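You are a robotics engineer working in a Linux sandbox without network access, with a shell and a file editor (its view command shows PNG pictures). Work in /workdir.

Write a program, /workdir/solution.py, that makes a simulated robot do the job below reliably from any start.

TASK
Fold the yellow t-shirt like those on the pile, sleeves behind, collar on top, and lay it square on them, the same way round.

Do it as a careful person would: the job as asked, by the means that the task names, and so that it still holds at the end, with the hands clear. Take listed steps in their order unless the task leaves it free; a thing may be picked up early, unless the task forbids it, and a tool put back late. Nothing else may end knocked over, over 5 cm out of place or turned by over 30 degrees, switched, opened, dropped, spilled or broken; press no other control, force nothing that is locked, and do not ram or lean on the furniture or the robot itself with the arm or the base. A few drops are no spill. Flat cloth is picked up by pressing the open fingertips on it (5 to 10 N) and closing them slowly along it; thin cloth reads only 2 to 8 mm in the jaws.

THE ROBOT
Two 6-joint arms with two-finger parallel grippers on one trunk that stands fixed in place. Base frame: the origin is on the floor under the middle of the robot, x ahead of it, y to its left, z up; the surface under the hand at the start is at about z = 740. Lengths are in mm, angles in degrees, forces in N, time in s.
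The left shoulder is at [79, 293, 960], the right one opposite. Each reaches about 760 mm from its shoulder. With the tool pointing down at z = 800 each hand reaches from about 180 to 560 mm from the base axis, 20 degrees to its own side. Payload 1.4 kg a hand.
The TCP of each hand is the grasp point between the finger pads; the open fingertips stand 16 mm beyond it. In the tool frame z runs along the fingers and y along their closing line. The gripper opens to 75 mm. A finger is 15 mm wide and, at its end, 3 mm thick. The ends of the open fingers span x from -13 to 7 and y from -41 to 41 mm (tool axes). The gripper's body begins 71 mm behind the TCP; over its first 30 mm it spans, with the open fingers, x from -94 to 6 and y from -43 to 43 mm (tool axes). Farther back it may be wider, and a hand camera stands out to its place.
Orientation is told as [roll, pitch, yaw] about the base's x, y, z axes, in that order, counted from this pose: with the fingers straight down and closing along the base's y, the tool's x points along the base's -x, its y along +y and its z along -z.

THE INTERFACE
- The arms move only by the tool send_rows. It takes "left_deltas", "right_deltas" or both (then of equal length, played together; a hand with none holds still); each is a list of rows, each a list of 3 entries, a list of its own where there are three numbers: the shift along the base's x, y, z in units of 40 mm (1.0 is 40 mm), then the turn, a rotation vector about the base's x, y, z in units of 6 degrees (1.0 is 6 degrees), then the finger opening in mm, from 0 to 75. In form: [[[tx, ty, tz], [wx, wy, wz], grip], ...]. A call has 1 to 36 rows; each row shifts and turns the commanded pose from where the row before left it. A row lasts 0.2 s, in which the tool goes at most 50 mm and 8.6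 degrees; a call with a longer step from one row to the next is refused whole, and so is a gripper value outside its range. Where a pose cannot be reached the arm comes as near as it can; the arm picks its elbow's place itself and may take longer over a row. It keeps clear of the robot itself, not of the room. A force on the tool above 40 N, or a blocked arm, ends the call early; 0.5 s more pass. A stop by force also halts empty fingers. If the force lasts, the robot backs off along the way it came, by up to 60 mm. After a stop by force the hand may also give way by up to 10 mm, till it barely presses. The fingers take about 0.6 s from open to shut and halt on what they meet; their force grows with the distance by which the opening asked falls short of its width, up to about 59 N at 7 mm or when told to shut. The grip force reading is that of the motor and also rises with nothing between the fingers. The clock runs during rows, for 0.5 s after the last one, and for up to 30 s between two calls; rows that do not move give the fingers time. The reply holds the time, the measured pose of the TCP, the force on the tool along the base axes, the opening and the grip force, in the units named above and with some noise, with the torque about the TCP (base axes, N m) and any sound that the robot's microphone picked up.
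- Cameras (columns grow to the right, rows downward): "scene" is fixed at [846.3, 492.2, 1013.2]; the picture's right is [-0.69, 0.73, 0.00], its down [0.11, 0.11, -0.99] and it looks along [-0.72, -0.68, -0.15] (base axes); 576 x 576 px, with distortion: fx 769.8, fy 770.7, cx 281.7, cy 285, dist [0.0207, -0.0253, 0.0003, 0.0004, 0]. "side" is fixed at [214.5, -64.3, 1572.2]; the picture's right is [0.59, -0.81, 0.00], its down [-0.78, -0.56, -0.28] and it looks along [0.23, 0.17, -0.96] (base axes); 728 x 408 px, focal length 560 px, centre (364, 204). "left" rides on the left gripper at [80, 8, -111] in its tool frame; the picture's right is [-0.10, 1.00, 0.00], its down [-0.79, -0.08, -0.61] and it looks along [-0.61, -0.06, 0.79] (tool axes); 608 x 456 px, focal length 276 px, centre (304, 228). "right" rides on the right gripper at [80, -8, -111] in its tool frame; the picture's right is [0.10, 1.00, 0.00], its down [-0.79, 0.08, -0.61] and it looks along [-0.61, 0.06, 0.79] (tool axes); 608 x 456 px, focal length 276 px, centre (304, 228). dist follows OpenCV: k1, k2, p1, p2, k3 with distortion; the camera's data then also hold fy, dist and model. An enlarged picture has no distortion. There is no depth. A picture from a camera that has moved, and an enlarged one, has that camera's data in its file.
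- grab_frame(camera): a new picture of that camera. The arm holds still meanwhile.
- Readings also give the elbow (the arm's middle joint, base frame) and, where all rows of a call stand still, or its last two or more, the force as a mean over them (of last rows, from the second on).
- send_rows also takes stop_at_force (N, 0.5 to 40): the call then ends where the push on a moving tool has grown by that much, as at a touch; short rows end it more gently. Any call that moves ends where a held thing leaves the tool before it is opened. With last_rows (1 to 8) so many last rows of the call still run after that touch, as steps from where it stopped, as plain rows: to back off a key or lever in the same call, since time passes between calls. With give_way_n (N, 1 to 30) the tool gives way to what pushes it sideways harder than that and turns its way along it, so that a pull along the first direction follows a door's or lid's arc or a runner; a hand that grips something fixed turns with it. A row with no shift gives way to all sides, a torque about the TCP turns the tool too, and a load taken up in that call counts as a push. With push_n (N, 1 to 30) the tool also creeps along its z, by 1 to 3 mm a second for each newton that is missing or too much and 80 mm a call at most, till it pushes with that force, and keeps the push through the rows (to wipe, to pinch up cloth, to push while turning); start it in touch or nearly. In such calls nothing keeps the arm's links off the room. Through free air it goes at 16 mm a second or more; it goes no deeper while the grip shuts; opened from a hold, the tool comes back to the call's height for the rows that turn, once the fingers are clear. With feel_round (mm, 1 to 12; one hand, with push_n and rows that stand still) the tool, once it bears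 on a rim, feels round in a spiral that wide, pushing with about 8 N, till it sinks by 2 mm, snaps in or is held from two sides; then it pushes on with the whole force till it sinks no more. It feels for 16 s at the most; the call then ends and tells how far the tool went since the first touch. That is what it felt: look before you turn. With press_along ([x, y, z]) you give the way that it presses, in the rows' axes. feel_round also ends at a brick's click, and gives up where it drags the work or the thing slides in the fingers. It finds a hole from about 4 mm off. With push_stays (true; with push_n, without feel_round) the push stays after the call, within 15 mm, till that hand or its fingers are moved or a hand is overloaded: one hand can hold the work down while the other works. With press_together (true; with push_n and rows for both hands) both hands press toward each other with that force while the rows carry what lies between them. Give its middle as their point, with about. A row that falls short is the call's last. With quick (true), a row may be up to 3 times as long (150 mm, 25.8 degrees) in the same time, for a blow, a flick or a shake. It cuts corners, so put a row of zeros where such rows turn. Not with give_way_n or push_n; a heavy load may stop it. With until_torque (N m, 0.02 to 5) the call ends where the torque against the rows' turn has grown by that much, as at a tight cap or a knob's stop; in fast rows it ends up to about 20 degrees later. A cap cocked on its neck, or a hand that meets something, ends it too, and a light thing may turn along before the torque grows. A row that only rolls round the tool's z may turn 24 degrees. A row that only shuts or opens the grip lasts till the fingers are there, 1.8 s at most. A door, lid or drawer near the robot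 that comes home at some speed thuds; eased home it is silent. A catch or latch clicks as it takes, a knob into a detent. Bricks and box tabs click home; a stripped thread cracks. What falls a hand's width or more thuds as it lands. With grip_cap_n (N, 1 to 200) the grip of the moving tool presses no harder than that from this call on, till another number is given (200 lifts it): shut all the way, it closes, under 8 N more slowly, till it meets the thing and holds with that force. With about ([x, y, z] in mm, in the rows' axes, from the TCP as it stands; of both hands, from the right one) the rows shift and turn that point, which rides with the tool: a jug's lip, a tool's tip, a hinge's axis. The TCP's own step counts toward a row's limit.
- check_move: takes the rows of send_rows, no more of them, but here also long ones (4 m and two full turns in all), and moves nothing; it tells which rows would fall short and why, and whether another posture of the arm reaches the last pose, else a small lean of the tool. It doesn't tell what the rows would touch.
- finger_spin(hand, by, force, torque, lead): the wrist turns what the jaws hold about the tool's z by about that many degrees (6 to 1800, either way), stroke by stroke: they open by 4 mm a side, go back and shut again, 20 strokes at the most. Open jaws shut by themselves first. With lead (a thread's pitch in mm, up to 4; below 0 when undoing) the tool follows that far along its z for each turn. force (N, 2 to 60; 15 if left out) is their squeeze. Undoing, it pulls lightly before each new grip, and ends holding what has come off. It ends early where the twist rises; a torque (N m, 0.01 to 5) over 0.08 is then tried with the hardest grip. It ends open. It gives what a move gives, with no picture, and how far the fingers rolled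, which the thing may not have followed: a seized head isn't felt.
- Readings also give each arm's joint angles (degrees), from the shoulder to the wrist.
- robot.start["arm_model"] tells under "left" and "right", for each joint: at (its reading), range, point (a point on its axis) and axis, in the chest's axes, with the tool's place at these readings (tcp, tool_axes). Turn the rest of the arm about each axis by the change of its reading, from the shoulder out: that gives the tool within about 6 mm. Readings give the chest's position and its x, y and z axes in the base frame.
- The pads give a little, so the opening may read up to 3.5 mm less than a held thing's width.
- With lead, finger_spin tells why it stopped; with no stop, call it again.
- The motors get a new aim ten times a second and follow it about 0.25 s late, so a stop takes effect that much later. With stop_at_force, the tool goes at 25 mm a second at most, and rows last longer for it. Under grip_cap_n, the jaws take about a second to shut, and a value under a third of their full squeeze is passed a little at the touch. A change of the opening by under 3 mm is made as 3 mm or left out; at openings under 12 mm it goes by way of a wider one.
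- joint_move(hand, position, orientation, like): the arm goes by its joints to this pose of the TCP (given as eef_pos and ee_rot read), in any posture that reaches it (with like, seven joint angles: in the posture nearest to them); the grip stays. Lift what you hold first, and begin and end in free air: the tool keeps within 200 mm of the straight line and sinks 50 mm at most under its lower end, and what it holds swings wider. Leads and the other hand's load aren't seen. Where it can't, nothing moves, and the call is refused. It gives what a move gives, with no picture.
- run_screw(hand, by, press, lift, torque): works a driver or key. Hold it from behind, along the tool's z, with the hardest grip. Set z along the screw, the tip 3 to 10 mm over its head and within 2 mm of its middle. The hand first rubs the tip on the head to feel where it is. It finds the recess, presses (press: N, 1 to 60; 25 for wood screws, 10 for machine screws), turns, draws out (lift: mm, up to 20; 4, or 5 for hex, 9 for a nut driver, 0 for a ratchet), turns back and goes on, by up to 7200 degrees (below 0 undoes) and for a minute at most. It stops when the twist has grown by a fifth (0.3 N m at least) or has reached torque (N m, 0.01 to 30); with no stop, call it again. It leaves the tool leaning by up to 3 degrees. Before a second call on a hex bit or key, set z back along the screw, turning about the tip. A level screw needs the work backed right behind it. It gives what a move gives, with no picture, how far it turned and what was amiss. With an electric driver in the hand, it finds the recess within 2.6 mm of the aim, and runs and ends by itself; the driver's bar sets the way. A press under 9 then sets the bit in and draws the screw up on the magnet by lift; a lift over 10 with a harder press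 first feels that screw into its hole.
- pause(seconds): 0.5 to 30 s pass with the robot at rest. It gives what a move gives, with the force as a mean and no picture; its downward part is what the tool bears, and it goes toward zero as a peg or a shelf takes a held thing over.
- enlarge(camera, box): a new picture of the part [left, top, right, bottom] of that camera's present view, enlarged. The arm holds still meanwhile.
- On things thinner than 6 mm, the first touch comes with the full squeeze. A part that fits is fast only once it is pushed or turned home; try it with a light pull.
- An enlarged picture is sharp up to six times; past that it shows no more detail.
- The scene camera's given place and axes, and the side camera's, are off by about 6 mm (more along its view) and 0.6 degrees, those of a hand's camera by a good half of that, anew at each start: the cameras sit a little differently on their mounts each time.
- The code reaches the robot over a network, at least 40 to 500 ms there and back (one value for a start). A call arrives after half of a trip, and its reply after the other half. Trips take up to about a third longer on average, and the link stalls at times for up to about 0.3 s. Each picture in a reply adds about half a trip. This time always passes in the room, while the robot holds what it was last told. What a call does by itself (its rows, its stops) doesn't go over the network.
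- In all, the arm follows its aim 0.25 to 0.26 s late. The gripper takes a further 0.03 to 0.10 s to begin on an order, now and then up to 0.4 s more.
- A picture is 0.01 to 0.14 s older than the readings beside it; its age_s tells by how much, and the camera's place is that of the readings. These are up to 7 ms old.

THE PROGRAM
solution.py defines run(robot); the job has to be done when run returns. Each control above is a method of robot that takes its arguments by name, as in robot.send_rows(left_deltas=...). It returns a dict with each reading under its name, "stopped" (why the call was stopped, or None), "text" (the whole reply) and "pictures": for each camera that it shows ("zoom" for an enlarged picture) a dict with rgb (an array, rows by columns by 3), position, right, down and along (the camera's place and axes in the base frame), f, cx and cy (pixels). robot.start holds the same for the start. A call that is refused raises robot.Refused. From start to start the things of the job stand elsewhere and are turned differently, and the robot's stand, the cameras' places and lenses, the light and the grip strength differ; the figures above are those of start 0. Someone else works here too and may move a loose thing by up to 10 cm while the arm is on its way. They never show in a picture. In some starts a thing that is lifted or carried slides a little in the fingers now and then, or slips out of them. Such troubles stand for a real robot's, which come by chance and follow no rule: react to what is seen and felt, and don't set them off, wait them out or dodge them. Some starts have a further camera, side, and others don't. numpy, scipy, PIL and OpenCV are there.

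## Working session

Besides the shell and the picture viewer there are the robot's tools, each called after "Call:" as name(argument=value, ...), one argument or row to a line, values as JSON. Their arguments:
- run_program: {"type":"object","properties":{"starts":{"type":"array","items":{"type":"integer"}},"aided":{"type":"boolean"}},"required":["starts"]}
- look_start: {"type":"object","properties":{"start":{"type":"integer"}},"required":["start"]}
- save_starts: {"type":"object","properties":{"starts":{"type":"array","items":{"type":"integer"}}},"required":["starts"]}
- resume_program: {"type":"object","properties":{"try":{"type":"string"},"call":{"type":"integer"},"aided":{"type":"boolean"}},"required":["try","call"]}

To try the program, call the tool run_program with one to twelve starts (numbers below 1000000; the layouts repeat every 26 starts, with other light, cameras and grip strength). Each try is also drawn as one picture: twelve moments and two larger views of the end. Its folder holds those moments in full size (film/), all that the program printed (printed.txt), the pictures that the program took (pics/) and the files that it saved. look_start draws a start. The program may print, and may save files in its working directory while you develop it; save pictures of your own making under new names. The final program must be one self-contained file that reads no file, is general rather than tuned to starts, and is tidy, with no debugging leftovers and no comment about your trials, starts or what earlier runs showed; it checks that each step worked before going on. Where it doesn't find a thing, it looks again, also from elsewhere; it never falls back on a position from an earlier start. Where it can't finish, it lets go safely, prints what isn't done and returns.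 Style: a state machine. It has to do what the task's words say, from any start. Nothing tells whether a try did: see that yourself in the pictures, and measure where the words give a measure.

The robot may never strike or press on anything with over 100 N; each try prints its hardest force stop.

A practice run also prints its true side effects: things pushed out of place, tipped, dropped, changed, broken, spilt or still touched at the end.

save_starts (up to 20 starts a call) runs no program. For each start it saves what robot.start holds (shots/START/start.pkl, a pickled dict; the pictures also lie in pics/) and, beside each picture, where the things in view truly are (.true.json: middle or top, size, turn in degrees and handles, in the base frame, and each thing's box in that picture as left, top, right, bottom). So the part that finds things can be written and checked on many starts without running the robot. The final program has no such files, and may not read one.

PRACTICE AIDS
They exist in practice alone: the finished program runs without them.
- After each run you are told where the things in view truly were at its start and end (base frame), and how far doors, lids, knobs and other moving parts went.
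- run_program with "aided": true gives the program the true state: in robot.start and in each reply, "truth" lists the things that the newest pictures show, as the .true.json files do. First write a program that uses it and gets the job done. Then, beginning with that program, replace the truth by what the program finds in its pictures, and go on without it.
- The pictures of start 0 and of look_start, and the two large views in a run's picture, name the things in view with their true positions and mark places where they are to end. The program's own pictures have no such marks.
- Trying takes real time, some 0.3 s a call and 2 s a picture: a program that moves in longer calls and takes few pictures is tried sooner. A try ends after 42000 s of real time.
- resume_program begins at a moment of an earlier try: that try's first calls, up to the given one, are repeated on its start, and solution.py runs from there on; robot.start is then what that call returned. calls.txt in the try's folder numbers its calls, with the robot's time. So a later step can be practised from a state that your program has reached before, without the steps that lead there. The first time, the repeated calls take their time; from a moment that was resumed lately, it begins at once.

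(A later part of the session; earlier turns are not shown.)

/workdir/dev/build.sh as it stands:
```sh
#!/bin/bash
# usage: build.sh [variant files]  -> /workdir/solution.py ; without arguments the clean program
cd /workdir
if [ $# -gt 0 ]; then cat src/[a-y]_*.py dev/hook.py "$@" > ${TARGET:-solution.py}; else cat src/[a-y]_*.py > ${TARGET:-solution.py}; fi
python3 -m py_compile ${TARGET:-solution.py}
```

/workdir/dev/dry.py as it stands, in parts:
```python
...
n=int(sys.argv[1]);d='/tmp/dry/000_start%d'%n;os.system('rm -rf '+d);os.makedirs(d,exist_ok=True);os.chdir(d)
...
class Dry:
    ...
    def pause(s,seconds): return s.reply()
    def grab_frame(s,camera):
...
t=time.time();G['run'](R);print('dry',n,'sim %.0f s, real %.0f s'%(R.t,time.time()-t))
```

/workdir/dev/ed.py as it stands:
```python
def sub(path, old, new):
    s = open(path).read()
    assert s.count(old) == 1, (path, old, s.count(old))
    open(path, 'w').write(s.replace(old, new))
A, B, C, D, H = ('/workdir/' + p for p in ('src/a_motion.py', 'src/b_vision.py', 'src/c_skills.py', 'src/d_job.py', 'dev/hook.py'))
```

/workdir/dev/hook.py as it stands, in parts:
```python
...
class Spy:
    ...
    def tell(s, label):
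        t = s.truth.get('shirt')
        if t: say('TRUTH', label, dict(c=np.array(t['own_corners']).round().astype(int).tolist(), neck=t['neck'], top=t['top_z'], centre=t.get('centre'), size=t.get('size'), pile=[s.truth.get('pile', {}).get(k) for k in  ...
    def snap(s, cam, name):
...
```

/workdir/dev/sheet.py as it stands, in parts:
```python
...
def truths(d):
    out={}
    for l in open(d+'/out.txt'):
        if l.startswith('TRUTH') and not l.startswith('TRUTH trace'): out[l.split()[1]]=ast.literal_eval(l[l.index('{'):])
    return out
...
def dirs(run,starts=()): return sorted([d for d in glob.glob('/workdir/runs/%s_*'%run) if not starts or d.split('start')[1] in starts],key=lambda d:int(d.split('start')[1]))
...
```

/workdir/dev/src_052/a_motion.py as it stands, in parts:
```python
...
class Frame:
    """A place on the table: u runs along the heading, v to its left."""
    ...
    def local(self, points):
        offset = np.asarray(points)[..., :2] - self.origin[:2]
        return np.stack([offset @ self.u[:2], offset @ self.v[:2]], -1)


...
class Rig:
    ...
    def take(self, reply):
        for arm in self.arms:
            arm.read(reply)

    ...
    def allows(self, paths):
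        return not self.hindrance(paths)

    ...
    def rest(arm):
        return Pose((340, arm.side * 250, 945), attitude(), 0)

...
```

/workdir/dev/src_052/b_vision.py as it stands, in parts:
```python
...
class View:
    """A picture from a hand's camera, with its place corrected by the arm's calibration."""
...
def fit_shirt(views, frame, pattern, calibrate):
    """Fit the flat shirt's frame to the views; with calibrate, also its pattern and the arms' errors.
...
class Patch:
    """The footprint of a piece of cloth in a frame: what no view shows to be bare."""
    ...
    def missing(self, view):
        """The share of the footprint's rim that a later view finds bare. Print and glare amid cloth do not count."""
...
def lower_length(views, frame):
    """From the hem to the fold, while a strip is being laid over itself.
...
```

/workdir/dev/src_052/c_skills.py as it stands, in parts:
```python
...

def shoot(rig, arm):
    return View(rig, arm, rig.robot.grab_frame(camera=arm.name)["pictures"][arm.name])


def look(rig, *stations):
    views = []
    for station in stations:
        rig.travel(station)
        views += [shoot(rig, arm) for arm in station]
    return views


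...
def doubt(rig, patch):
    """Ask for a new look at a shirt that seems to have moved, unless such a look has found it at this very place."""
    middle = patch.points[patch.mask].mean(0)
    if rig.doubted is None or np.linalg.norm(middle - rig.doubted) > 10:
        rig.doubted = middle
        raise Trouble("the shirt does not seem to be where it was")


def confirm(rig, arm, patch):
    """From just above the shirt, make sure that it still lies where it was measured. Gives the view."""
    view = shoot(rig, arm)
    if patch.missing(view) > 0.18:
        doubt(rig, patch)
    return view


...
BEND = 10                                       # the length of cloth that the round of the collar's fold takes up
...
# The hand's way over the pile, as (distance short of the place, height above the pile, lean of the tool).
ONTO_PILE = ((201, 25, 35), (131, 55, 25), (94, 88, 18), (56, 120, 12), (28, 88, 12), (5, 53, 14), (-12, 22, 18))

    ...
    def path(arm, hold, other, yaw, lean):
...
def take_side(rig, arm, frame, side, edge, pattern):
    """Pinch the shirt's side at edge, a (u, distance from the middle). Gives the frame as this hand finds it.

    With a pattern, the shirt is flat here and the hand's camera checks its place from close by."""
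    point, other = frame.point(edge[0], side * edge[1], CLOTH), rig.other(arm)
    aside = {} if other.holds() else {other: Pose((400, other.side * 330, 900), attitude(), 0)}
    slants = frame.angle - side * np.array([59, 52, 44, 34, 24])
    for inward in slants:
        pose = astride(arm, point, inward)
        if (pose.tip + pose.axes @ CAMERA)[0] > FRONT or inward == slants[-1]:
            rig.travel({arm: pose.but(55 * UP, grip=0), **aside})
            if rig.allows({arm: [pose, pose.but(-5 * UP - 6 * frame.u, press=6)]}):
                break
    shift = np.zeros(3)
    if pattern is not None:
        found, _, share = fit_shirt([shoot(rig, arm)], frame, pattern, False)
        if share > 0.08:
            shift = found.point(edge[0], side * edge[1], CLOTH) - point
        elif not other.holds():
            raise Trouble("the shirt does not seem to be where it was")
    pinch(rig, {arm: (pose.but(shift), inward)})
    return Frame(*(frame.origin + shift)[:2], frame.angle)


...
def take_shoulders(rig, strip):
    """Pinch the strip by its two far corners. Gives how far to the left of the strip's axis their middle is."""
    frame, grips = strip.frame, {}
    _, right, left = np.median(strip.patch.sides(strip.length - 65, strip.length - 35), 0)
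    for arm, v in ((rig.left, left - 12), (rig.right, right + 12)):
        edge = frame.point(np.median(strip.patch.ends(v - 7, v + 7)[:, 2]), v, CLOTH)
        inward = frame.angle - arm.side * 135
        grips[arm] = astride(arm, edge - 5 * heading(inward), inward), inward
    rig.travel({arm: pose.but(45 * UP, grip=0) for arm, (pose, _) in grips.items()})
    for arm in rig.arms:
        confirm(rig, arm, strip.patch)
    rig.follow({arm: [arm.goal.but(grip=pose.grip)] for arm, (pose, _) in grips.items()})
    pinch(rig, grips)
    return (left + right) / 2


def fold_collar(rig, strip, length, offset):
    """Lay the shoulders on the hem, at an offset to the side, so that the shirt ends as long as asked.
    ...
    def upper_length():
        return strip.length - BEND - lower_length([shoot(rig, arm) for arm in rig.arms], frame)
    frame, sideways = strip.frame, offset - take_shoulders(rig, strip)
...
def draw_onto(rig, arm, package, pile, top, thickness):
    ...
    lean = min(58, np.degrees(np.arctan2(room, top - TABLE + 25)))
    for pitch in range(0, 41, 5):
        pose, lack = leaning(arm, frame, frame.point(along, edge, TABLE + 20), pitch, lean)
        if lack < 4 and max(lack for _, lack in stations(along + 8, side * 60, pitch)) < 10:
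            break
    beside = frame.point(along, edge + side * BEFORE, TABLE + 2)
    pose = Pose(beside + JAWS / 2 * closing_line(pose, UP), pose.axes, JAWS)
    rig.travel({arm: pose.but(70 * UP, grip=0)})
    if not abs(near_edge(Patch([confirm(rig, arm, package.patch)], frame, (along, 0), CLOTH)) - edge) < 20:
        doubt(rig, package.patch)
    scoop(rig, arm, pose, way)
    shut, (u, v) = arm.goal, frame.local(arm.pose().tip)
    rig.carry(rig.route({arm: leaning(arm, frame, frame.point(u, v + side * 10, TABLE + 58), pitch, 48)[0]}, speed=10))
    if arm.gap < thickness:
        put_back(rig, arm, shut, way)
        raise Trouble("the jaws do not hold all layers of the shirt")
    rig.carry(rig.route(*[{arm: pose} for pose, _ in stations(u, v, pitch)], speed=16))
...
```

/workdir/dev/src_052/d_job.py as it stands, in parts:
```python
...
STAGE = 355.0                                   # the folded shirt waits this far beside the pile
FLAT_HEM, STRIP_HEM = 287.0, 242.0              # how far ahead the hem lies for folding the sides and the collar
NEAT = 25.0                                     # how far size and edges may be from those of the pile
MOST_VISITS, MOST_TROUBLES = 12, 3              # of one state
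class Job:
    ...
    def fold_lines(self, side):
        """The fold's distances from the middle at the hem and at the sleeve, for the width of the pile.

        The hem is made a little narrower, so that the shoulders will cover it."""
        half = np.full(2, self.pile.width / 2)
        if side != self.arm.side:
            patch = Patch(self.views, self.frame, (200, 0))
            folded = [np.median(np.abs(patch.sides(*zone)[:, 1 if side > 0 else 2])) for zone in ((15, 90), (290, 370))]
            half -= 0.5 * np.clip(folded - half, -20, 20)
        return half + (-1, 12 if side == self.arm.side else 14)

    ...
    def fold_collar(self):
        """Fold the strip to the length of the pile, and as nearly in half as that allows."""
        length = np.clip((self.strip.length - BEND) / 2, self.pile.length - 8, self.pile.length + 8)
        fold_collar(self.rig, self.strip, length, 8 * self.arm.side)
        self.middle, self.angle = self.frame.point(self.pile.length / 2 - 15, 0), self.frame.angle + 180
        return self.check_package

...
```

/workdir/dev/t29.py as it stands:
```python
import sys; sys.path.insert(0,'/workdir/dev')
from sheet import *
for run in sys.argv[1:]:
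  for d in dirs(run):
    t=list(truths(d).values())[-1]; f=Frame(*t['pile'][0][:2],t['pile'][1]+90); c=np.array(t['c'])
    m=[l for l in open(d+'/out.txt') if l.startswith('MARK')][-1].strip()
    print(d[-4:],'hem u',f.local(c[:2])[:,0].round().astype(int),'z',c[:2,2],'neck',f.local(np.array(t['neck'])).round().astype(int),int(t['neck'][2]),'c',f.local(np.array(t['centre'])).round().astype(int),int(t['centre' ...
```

```bash
cd /workdir && grep -n "shoot(" src/*.py && python3 - <<'E'
import sys; sys.path.insert(0,'dev')
from ed import *
sub(C,'''def shoot(rig, arm):
    return View(rig, arm, rig.robot.grab_frame(camera=arm.name)["pictures"][arm.name])
''','''def shoot(rig, arms):
    """A view by each of the arms. A picture is older than its readings, so the soft joints first come to rest."""
    rig.take(rig.robot.pause(seconds=0.5))
    return [View(rig, arm, rig.robot.grab_frame(camera=arm.name)["pictures"][arm.name]) for arm in arms]
''')
sub(C,"views += [shoot(rig, arm) for arm in station]","views += shoot(rig, station)")
sub(C,'''def confirm(rig, arm, patch):
    """From just above the shirt, make sure that it still lies where it was measured. Gives the view."""
    view = shoot(rig, arm)
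    if patch.missing(view) > 0.18:
        doubt(rig, patch)
    return view
''','''def confirm(rig, arms, patch):
    """From just above the shirt, make sure that it still lies where it was measured. Gives the views."""
    views = shoot(rig, arms)
    if any(patch.missing(view) > 0.18 for view in views):
        doubt(rig, patch)
    return views
''')
sub(C,"    confirm(rig, arm, patch)\n","    confirm(rig, [arm], patch)\n")
sub(C,"fit_shirt([shoot(rig, arm)], frame","fit_shirt(shoot(rig, [arm]), frame")
sub(C,"    for arm in rig.arms:\n        confirm(rig, arm, strip.patch)\n","    confirm(rig, rig.arms, strip.patch)\n")
sub(C,"lower_length([shoot(rig, arm) for arm in rig.arms], frame)","lower_length(shoot(rig, rig.arms), frame)")
sub(C,"Patch([confirm(rig, arm, package.patch)], frame","Patch(confirm(rig, [arm], package.patch), frame")
sub(C,"(56, 120, 12), (28, 88, 12), (5, 53, 14), (-12, 22, 18))","(56, 120, 12), (27, 88, 12), (3, 53, 14), (-14, 22, 18))")
sub(D,"return half + (-1, 12 if","return half + (-5, 12 if")
sub(D,"FLAT_HEM, STRIP_HEM = 287.0, 242.0","FLAT_HEM, STRIP_HEM = 287.0, 248.0")
sub(D,'''        """Fold the strip to the length of the pile, and as nearly in half as that allows."""
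        length = np.clip((self.strip.length - BEND) / 2, self.pile.length - 8, self.pile.length + 8)
        fold_collar(self.rig, self.strip, length, 8 * self.arm.side)
''','''        """Fold the strip to the length of the pile."""
        fold_collar(self.rig, self.strip, self.pile.length + DROOP, 7 * self.arm.side)
''')
sub(D,"NEAT = 25.0 ","DROOP = 7.0                                     # the length that is lost where the collar sinks over the hem\nNEAT = 25.0 ")
sub(H,"size=t.get('size'),","size=t.get('size'), k=t['corners'],")
E
cat > dev/t34.py <<'E'
"""true corners of the laid shirt in the true frame of the pile's top shirt"""
import sys; sys.path.insert(0,'/workdir/dev')
from sheet import *
A=[]
def order(F,t):
    c=F.local(np.array(t['k'])); o=c-c.mean(0); return c[np.argsort(np.arctan2(o[:,1],o[:,0]))]
for run in sys.argv[1:]:
  for d in dirs(run):
    T=truths(d); t=list(T.values())[-1]; s=[t for k,t in T.items() if 'check_strip' in k][-1]
    F=Frame(*t['pile'][0][:2],t['pile'][1]+90); c=order(F,t); n=F.local(np.array(t['neck'])); e=order(Frame(0,0,0),s)
    r=np.r_[c.ravel(),n,n[0]+15-(c[0,0]+c[3,0])/2,np.ptp(c[:,1]),np.degrees(np.arctan2(c[0,0]-c[3,0],c[3,1]-c[0,1])),e[3,1]-e[0,1],e[2,1]-e[1,1]]; A.append(r)
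    print(d[-4:],'(%4.0f %4.0f) (%4.0f %4.0f) (%4.0f %4.0f) (%4.0f %4.0f) neck %3.0f %3.0f L %3.0f W %3.0f rot %3.0f | strip hem %3.0f sh %3.0f'%tuple(r))
print(np.mean(A,0).round().astype(int)); print(np.std(A,0).round().astype(int))
E
dev/build.sh dev/v0.py && for n in 0 19 6; do python3 dev/dry.py $n; done; rm -rf runs/045_*
```

```text
src/c_skills.py:5:def shoot(rig, arm):
src/c_skills.py:13:        views += [shoot(rig, arm) for arm in station]
src/c_skills.py:63:    view = shoot(rig, arm)
src/c_skills.py:237:        found, _, share = fit_shirt([shoot(rig, arm)], frame, pattern, False)
src/c_skills.py:338:        return strip.length - BEND - lower_length([shoot(rig, arm) for arm in rig.arms], frame)
The shirt lies folded on the pile.
dry 0 sim 250 s, real 10 s
The shirt lies folded on the pile.
dry 19 sim 234 s, real 11 s
The shirt lies folded on the pile.
dry 6 sim 233 s, real 10 s
```

Call:
run_program(
  starts=[2888,2940,2951,2952,2953,2955,2959,2960,2961,6014,6061,6077],
  aided=true,
)

```text
start 2888: the program ran to its end; ended at 346 s after 297 calls; force stops 0; side effects: none; picture: runs/054_start2888/film.png
truly, at the start (base frame, mm): yellow t-shirt middle [498.0, 139.0, 742.0], its own corners (two of the hem, then the upper outer ends) [[315.0, -81.0, 742.0], [232.0, 242.0, 742.0], [546.0, 412.0, 743.0], [672.0, -77.0, 743.0]], the middle of its top edge [694.0, 190.0, 742.0], 100% lying open
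truly, at the end (base frame, mm): yellow t-shirt middle [518.0, -358.0, 814.0], its own corners (two of the hem, then the upper outer ends) [[600.0, -326.0, 811.0], [588.0, -449.0, 818.0], [543.0, -295.0, 812.0], [547.0, -403.0, 814.0]], the middle of its top edge [635.0, -364.0, 804.0], 27% lying open; folded yellow t-shirt middle [540.0, -360.0, 792.0], turned -93.0 degrees; folded yellow t-shirt middle [544.0, -368.0, 771.0], turned -91.0 degrees; folded yellow t-shirt middle [549.0, -365.0, 750.0], turned -94.0 degrees
The shirt lies folded on the pile.

start 2940: the program ran to its end; ended at 341 s after 303 calls; force stops 0; side effects: none; picture: runs/054_start2940/film.png
truly, at the start (base frame, mm): yellow t-shirt middle [498.0, 139.0, 742.0], its own corners (two of the hem, then the upper outer ends) [[315.0, -81.0, 742.0], [232.0, 242.0, 742.0], [546.0, 412.0, 743.0], [672.0, -77.0, 743.0]], the middle of its top edge [694.0, 189.0, 742.0], 100% lying open; folded yellow t-shirt middle [540.0, -360.0, 792.0], turned -93.0 degrees
truly, at the end (base frame, mm): yellow t-shirt middle [520.0, -345.0, 817.0], its own corners (two of the hem, then the upper outer ends) [[598.0, -319.0, 812.0], [588.0, -417.0, 826.0], [542.0, -339.0, 809.0], [508.0, -308.0, 812.0]], the middle of its top edge [625.0, -365.0, 808.0], 28% lying open; folded yellow t-shirt middle [539.0, -365.0, 792.0], turned -90.0 degrees; folded yellow t-shirt middle [544.0, -369.0, 771.0], turned -91.0 degrees; folded yellow t-shirt middle [549.0, -365.0, 750.0], turned -94.0 degrees
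The shirt lies folded on the pile.

start 2951: the program ran to its end; ended at 341 s after 278 calls; force stops 0; side effects: none; picture: runs/054_start2951/film.png
truly, at the start (base frame, mm): yellow t-shirt middle [487.0, 62.0, 742.0], its own corners (two of the hem, then the upper outer ends) [[233.0, -67.0, 742.0], [284.0, 262.0, 742.0], [639.0, 294.0, 743.0], [562.0, -205.0, 743.0]], the middle of its top edge [687.0, 31.0, 742.0], 100% lying open; folded yellow t-shirt middle [371.0, -384.0, 792.0], turned -90.0 degrees; folded yellow t-shirt middle [378.0, -390.0, 771.0], turned -88.0 degrees; folded yellow t-shirt middle [381.0, -385.0, 750.0], turned -91.0 degrees
truly, at the end (base frame, mm): yellow t-shirt middle [355.0, -387.0, 814.0], its own corners (two of the hem, then the upper outer ends) [[442.0, -353.0, 819.0], [439.0, -432.0, 811.0], [357.0, -341.0, 811.0], [374.0, -440.0, 816.0]], the middle of its top edge [467.0, -360.0, 804.0], 29% lying open; folded yellow t-shirt middle [371.0, -384.0, 792.0], turned -89.0 degrees; folded yellow t-shirt middle [378.0, -390.0, 771.0], turned -88.0 degrees; folded yellow t-shirt middle [381.0, -385.0, 750.0], turned -91.0 degrees
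The shirt lies folded on the pile.

start 2952: the program ran to its end; ended at 437 s after 293 calls; force stops 0; side effects: none; picture: runs/054_start2952/film.png
truly, at the start (base frame, mm): yellow t-shirt middle [513.0, 156.0, 742.0], its own corners (two of the hem, then the upper outer ends) [[299.0, -33.0, 742.0], [266.0, 298.0, 742.0], [602.0, 418.0, 743.0], [652.0, -84.0, 743.0]], the middle of its top edge [715.0, 176.0, 742.0], 100% lying open; folded yellow t-shirt middle [519.0, -360.0, 792.0], turned -97.0 degrees
truly, at the end (base frame, mm): yellow t-shirt middle [505.0, -350.0, 814.0], its own corners (two of the hem, then the upper outer ends) [[581.0, -307.0, 815.0], [577.0, -418.0, 813.0], [501.0, -378.0, 807.0], [529.0, -382.0, 816.0]], the middle of its top edge [620.0, -359.0, 804.0], 29% lying open; folded yellow t-shirt middle [519.0, -361.0, 792.0], turned -96.0 degrees; folded yellow t-shirt middle [522.0, -372.0, 771.0], turned -95.0 degrees; folded yellow t-shirt middle [528.0, -368.0, 750.0], turned -98.0 degrees
The shirt lies folded on the pile.

start 2953: the program ran to its end; ended at 383 s after 333 calls; force stops 0; side effects: none; picture: runs/054_start2953/film.png
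truly, at the start (base frame, mm): yellow t-shirt middle [441.0, -20.0, 742.0], its own corners (two of the hem, then the upper outer ends) [[193.0, -161.0, 742.0], [228.0, 170.0, 742.0], [581.0, 220.0, 743.0], [529.0, -282.0, 743.0]], the middle of its top edge [643.0, -41.0, 742.0], 100% lying open; folded yellow t-shirt middle [388.0, -470.0, 792.0], turned -91.0 degrees; folded yellow t-shirt middle [393.0, -477.0, 771.0], turned -90.0 degrees; folded yellow t-shirt middle [397.0, -472.0, 750.0], turned -92.0 degrees
truly, at the end (base frame, mm): yellow t-shirt middle [373.0, -472.0, 814.0], its own corners (two of the hem, then the upper outer ends) [[468.0, -449.0, 814.0], [459.0, -511.0, 811.0], [349.0, -549.0, 821.0], [356.0, -478.0, 807.0]], the middle of its top edge [488.0, -464.0, 808.0], 29% lying open; folded yellow t-shirt middle [388.0, -470.0, 792.0], turned -91.0 degrees; folded yellow t-shirt middle [393.0, -477.0, 771.0], turned -90.0 degrees; folded yellow t-shirt middle [397.0, -472.0, 750.0], turned -92.0 degrees
The shirt lies folded on the pile.

start 2955: the program ran to its end; ended at 328 s after 294 calls; force stops 0; side effects: none; picture: runs/054_start2955/film.png
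truly, at the start (base frame, mm): yellow t-shirt middle [503.0, 83.0, 742.0], its own corners (two of the hem, then the upper outer ends) [[287.0, -103.0, 742.0], [258.0, 229.0, 742.0], [596.0, 344.0, 743.0], [639.0, -159.0, 743.0]], the middle of its top edge [705.0, 100.0, 742.0], 100% lying open; folded yellow t-shirt middle [433.0, -355.0, 792.0], turned -112.0 degrees; folded yellow t-shirt middle [432.0, -362.0, 771.0], turned -111.0 degrees; folded yellow t-shirt middle [439.0, -357.0, 750.0], turned -114.0 degrees
truly, at the end (base frame, mm): yellow t-shirt middle [418.0, -356.0, 815.0], its own corners (two of the hem, then the upper outer ends) [[510.0, -357.0, 813.0], [480.0, -407.0, 817.0], [463.0, -320.0, 811.0], [431.0, -417.0, 820.0]], the middle of its top edge [524.0, -390.0, 804.0], 27% lying open; folded yellow t-shirt middle [433.0, -355.0, 792.0], turned -112.0 degrees; folded yellow t-shirt middle [432.0, -362.0, 771.0], turned -111.0 degrees; folded yellow t-shirt middle [439.0, -357.0, 750.0], turned -114.0 degrees
The shirt lies folded on the pile.

start 2959: the program ran to its end; ended at 334 s after 294 calls; force stops 0; side effects: none; picture: runs/054_start2959/film.png
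truly, at the start (base frame, mm): yellow t-shirt middle [533.0, -136.0, 742.0], its own corners (two of the hem, then the upper outer ends) [[299.0, -299.0, 742.0], [305.0, 34.0, 742.0], [651.0, 114.0, 742.0], [644.0, -390.0, 743.0]], the middle of its top edge [736.0, -140.0, 742.0], 100% lying open; folded yellow t-shirt middle [405.0, -557.0, 792.0], turned -96.0 degrees; folded yellow t-shirt middle [408.0, -568.0, 771.0], turned -95.0 degrees; folded yellow t-shirt middle [414.0, -564.0, 750.0], turned -98.0 degrees
truly, at the end (base frame, mm): yellow t-shirt middle [389.0, -554.0, 815.0], its own corners (two of the hem, then the upper outer ends) [[477.0, -519.0, 812.0], [464.0, -599.0, 813.0], [398.0, -507.0, 812.0], [400.0, -577.0, 812.0]], the middle of its top edge [504.0, -567.0, 804.0], 28% lying open; folded yellow t-shirt middle [405.0, -557.0, 792.0], turned -96.0 degrees; folded yellow t-shirt middle [408.0, -568.0, 771.0], turned -95.0 degrees; folded yellow t-shirt middle [414.0, -564.0, 750.0], turned -98.0 degrees
The shirt lies folded on the pile.

start 2960: the program ran to its end; ended at 343 s after 301 calls; force stops 0; side effects: none; picture: runs/054_start2960/film.png
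truly, at the start (base frame, mm): yellow t-shirt middle [418.0, 43.0, 742.0], its own corners (two of the hem, then the upper outer ends) [[196.0, -136.0, 742.0], [178.0, 197.0, 742.0], [519.0, 302.0, 743.0], [547.0, -202.0, 743.0]], the middle of its top edge [621.0, 55.0, 742.0], 100% lying open; folded yellow t-shirt middle [481.0, -471.0, 792.0], turned -107.0 degrees; folded yellow t-shirt middle [482.0, -482.0, 771.0], turned -106.0 degrees; folded yellow t-shirt middle [488.0, -475.0, 750.0], turned -108.0 degrees
truly, at the end (base frame, mm): yellow t-shirt middle [472.0, -465.0, 815.0], its own corners (two of the hem, then the upper outer ends) [[564.0, -434.0, 811.0], [530.0, -534.0, 813.0], [506.0, -427.0, 810.0], [483.0, -529.0, 817.0]], the middle of its top edge [584.0, -496.0, 804.0], 29% lying open; folded yellow t-shirt middle [481.0, -471.0, 792.0], turned -107.0 degrees; folded yellow t-shirt middle [482.0, -482.0, 771.0], turned -106.0 degrees; folded yellow t-shirt middle [488.0, -475.0, 750.0], turned -108.0 degrees
The shirt lies folded on the pile.

start 2961: the program ran to its end; ended at 417 s after 376 calls; force stops 0; side effects: none; picture: runs/054_start2961/film.png
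truly, at the start (base frame, mm): yellow t-shirt middle [487.0, -98.0, 742.0], its own corners (two of the hem, then the upper outer ends) [[237.0, -235.0, 742.0], [277.0, 95.0, 742.0], [631.0, 139.0, 743.0], [571.0, -362.0, 743.0]], the middle of its top edge [688.0, -122.0, 742.0], 100% lying open; folded yellow t-shirt middle [507.0, -489.0, 792.0], turned -118.0 degrees; folded yellow t-shirt middle [504.0, -492.0, 771.0], turned -117.0 degrees; folded yellow t-shirt middle [512.0, -490.0, 750.0], turned -120.0 degrees
truly, at the end (base frame, mm): yellow t-shirt middle [494.0, -479.0, 815.0], its own corners (two of the hem, then the upper outer ends) [[585.0, -498.0, 812.0], [541.0, -554.0, 813.0], [514.0, -469.0, 811.0], [493.0, -516.0, 821.0]], the middle of its top edge [595.0, -525.0, 804.0], 28% lying open; folded yellow t-shirt middle [507.0, -489.0, 792.0], turned -118.0 degrees; folded yellow t-shirt middle [504.0, -492.0, 771.0], turned -117.0 degrees; folded yellow t-shirt middle [512.0, -490.0, 750.0], turned -120.0 degrees
Trouble in lay_on: the jaws do not hold all layers of the shirt
The shirt lies folded on the pile.

start 6014: the program ran to its end; ended at 355 s after 298 calls; force stops 0; side effects: none; picture: runs/054_start6014/film.png
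truly, at the start (base frame, mm): yellow t-shirt middle [476.0, 73.0, 742.0], its own corners (two of the hem, then the upper outer ends) [[313.0, -161.0, 742.0], [202.0, 153.0, 742.0], [500.0, 349.0, 743.0], [668.0, -127.0, 743.0]], the middle of its top edge [667.0, 141.0, 742.0], 100% lying open; folded yellow t-shirt middle [367.0, -401.0, 792.0], turned -103.0 degrees; folded yellow t-shirt middle [368.0, -414.0, 771.0], turned -102.0 degrees; folded yellow t-shirt middle [374.0, -408.0, 750.0], turned -105.0 degrees
truly, at the end (base frame, mm): yellow t-shirt middle [359.0, -396.0, 814.0], its own corners (two of the hem, then the upper outer ends) [[457.0, -388.0, 812.0], [437.0, -454.0, 815.0], [389.0, -360.0, 811.0], [369.0, -447.0, 817.0]], the middle of its top edge [464.0, -421.0, 804.0], 28% lying open; folded yellow t-shirt middle [367.0, -401.0, 792.0], turned -103.0 degrees; folded yellow t-shirt middle [368.0, -414.0, 771.0], turned -102.0 degrees; folded yellow t-shirt middle [374.0, -408.0, 750.0], turned -105.0 degrees
The shirt lies folded on the pile.

start 6061: the program ran to its end; ended at 438 s after 347 calls; force stops 0; side effects: none; picture: runs/054_start6061/film.png
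truly, at the start (base frame, mm): yellow t-shirt middle [415.0, -22.0, 742.0], its own corners (two of the hem, then the upper outer ends) [[170.0, -168.0, 742.0], [198.0, 164.0, 742.0], [551.0, 220.0, 743.0], [508.0, -283.0, 743.0]], the middle of its top edge [617.0, -38.0, 742.0], 100% lying open; folded yellow t-shirt middle [382.0, -492.0, 792.0], turned -72.0 degrees; folded yellow t-shirt middle [388.0, -497.0, 771.0], turned -71.0 degrees; folded yellow t-shirt middle [391.0, -488.0, 750.0], turned -73.0 degrees
truly, at the end (base frame, mm): yellow t-shirt middle [370.0, -506.0, 815.0], its own corners (two of the hem, then the upper outer ends) [[452.0, -457.0, 813.0], [456.0, -505.0, 817.0], [378.0, -459.0, 811.0], [402.0, -522.0, 814.0]], the middle of its top edge [472.0, -463.0, 804.0], 26% lying open; folded yellow t-shirt middle [382.0, -492.0, 792.0], turned -72.0 degrees; folded yellow t-shirt middle [388.0, -497.0, 771.0], turned -71.0 degrees; folded yellow t-shirt middle [391.0, -488.0, 750.0], turned -73.0 degrees
Trouble in lay_on: the jaws do not hold all layers of the shirt
The shirt lies folded on the pile.

start 6077: the program ran to its end; ended at 321 s after 278 calls; force stops 0; side effects: none; picture: runs/054_start6077/film.png
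truly, at the start (base frame, mm): yellow t-shirt middle [496.0, -42.0, 742.0], its own corners (two of the hem, then the upper outer ends) [[243.0, -173.0, 742.0], [291.0, 156.0, 742.0], [646.0, 191.0, 743.0], [573.0, -308.0, 743.0]], the middle of its top edge [697.0, -71.0, 742.0], 100% lying open; folded yellow t-shirt middle [491.0, -580.0, 792.0], turned -74.0 degrees
truly, at the end (base frame, mm): yellow t-shirt middle [472.0, -591.0, 815.0], its own corners (two of the hem, then the upper outer ends) [[542.0, -524.0, 813.0], [556.0, -583.0, 809.0], [455.0, -557.0, 812.0], [506.0, -632.0, 815.0]], the middle of its top edge [571.0, -542.0, 804.0], 27% lying open; folded yellow t-shirt middle [491.0, -580.0, 792.0], turned -74.0 degrees; folded yellow t-shirt middle [497.0, -584.0, 771.0], turned -73.0 degrees; folded yellow t-shirt middle [501.0, -575.0, 750.0], turned -76.0 degrees
The shirt lies folded on the pile.
```

```bash
cd /workdir; ls; ls runs; wc -l src/*.py solution.py; cat dev/build.sh; cat dev/rep.sh
```

```text
__pycache__
dev
pics
runs
shots
solution.py
src
start0
051_start2888
051_start2928
051_start2931
051_start6010
051_start6014
051_start6022
051_start6034
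051_start6038
051_start6055
051_start6061
051_start6067
051_start6077
052_start2938
052_start2939
052_start2940
052_start2941
052_start2942
052_start2943
052_start2944
052_start2945
052_start2946
052_start2947
052_start2948
052_start2949
053_start2950
053_start2951
053_start2952
053_start2953
053_start2954
053_start2955
053_start2956
053_start2958
053_start2959
053_start2960
053_start2961
053_start2962
054_start2888
054_start2940
054_start2951
054_start2952
054_start2953
054_start2955
054_start2959
054_start2960
054_start2961
054_start6014
054_start6061
054_start6077
   402 src/a_motion.py
   366 src/b_vision.py
   437 src/c_skills.py
   280 src/d_job.py
  1608 solution.py
  3093 total
#!/bin/bash
# usage: build.sh [variant files]  -> /workdir/solution.py ; without arguments the clean program
cd /workdir
if [ $# -gt 0 ]; then cat src/[a-y]_*.py dev/hook.py "$@" > ${TARGET:-solution.py}; else cat src/[a-y]_*.py > ${TARGET:-solution.py}; fi
python3 -m py_compile ${TARGET:-solution.py}
#!/bin/bash
cd /workdir; for d in runs/$1_*; do f=$d/out.txt; echo "${d#*start} $(grep LOWER $f | cut -c7-9 | tr '\n' ' ')$(grep COLLAR $f | tail -1 | sed 's/COLLAR/C/') S$(grep STRIP $f | tail -1 | grep -o 'L [0-9]*' | cut -c3-) K$(grep PACKAGE $f | sed -n '1p;$p' | grep -o 'L.*W [0-9]*' | tr -d 'LW\n' | tr -s ' ') g$(grep SCOOP $f | cut -d' ' -f2 | tr '\n' ' ')$(grep OVERH $f | tail -1 | sed 's/\.[0-9]//g; s/OVERHANG /O/')"; done > /tmp/a.txt
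python3 dev/t29.py $1 | sed 's/size None.*//; s/ z \[[0-9 ]*\]//' | cut -c5- | tr -s ' ' | paste /tmp/a.txt - | tr '\t' ' '
python3 dev/fin.py $1 check_package:0; cp dev/v.jpg dev/v2.jpg;  python3 dev/fin.py $1 inspect:-1; python3 -c "
import cv2,numpy as np
cv2.imwrite('/workdir/dev/v.jpg',cv2.resize(np.vstack([cv2.imread('/workdir/dev/v2.jpg'),cv2.imread('/workdir/dev/v.jpg')]),None,fx=.9,fy=.9,interpolation=cv2.INTER_AREA))"
```

```bash
cd /workdir; dev/rep.sh 054; python3 dev/t34.py 054
```

```text
2888 215 C 27 8 216 22 S445 K 232 184 228 186 g8.7 O[11 -0 0 4]  hem u [58 53] neck [95 1] 804 c [-22 1] 814 top 842 
2940 224 219 C 27 8 228 0 S444 K 235 202 230 200 g6.2 O[3 -5 -0 23]  hem u [59 49] neck [86 0] 808 c [-19 20] 817 top 847 
2951 207 215 C 27 8 206 43 S444 K 226 196 221 194 g6.9 O[3 0 13 3]  hem u [72 67] neck [96 22] 804 c [-16 -3] 814 top 834 
2952 223 C 27 8 215 16 S447 K 231 198 226 196 g7.0 O[5 3 2 20]  hem u [56 64] neck [100 13] 804 c [-15 9] 814 top 839 
2953 220 212 C 27 8 227 0 S441 K 219 194 216 192 g7.1 O[1 1 8 12]  hem u [80 72] neck [100 8] 808 c [-15 -2] 814 top 836 
2955 209 C 27 8 217 24 S445 K 219 182 224 182 g8.4 O[7 0 3 1]  hem u [72 63] neck [97 2] 804 c [-14 -7] 815 top 843 
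2959 202 220 C 27 8 203 51 S450 K 216 188 227 188 g7.0 O[1 3 6 10]  hem u [68 63] neck [100 0] 804 c [-16 1] 815 top 836 
2960 206 C 27 4 216 24 S439 K 230 190 222 190 g6.7 O[-1 7 0 14]  hem u [69 65] neck [106 6] 804 c [-10 3] 815 top 842 
2961 203 210 C 27 8 211 35 S441 K 223 194 224 182 g4.8 6.5 O[-1 -1 4 14]  hem u [73 61] neck [95 10] 804 c [-16 3] 815 top 843 
6014 222 C 27 8 215 16 S445 K 214 188 210 188 g6.8 O[-3 2 1 13]  hem u [85 80] neck [99 2] 804 c [-9 3] 814 top 835 
6061 209 C 27 8 216 20 S437 K 220 174 213 164 g4.7 7.8 O[7 -1 12 0]  hem u [77 66] neck [95 0] 804 c [-16 -10] 815 top 841 
6077 207 215 C 27 8 207 39 S443 K 223 178 220 180 g7.6 O[5 -4 14 4]  hem u [64 62] neck [87 14] 804 c [-21 -5] 815 top 838 
2888 (-112  -86) (  86  -85) (  89   95) (-123   88) neck  95   1 L 227 W 181 rot   4 | strip hem 178 sh 168
2940 ( -93  -76) (  75  -64) (  94  106) (-111  110) neck  86   0 L 203 W 186 rot   6 | strip hem 186 sh 167
2951 (-103 -107) (  72 -102) (  91   88) (-120   79) neck  96  22 L 223 W 196 rot   5 | strip hem 175 sh 159
2952 (-108  -85) (  97  -72) (  88  107) (-112  104) neck 100  13 L 225 W 192 rot   1 | strip hem 189 sh 171
2953 (-103  -99) (  72 -103) (  87   95) (-113   85) neck 100   8 L 223 W 197 rot   3 | strip hem 178 sh 158
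2955 (-109  -94) (  92  -93) (  89   86) (-116   81) neck  97   2 L 225 W 179 rot   2 | strip hem 173 sh 169
2959 (-104  -82) (  93  -87) (  92   87) (-114   90) neck 100   0 L 223 W 176 rot   3 | strip hem 179 sh 153
2960 ( -91  -90) ( 100  -83) ( 100   84) (-111   97) neck 106   6 L 222 W 187 rot   6 | strip hem 188 sh 155
2961 ( -90 -100) (  92  -84) (  88   86) (-114   96) neck  95  10 L 212 W 195 rot   7 | strip hem 183 sh 173
6014 (-103  -86) (  91  -91) (  95  101) (-100  101) neck  99   2 L 216 W 192 rot  -1 | strip hem 182 sh 171
6061 (-111  -98) (  84  -90) (  94   75) (-108   80) neck  95  -0 L 219 W 178 rot  -1 | strip hem 170 sh 161
6077 (-101 -103) (  97  -62) (  81   88) (-128   77) neck  87  14 L 217 W 191 rot   8 | strip hem 176 sh 159
[-102  -92   87  -85   91   91 -114   91   96    6  220  188    4  180  164]
[ 7  9  9 13  4  9  7 10  5  7  7  7  3  6  7]
```

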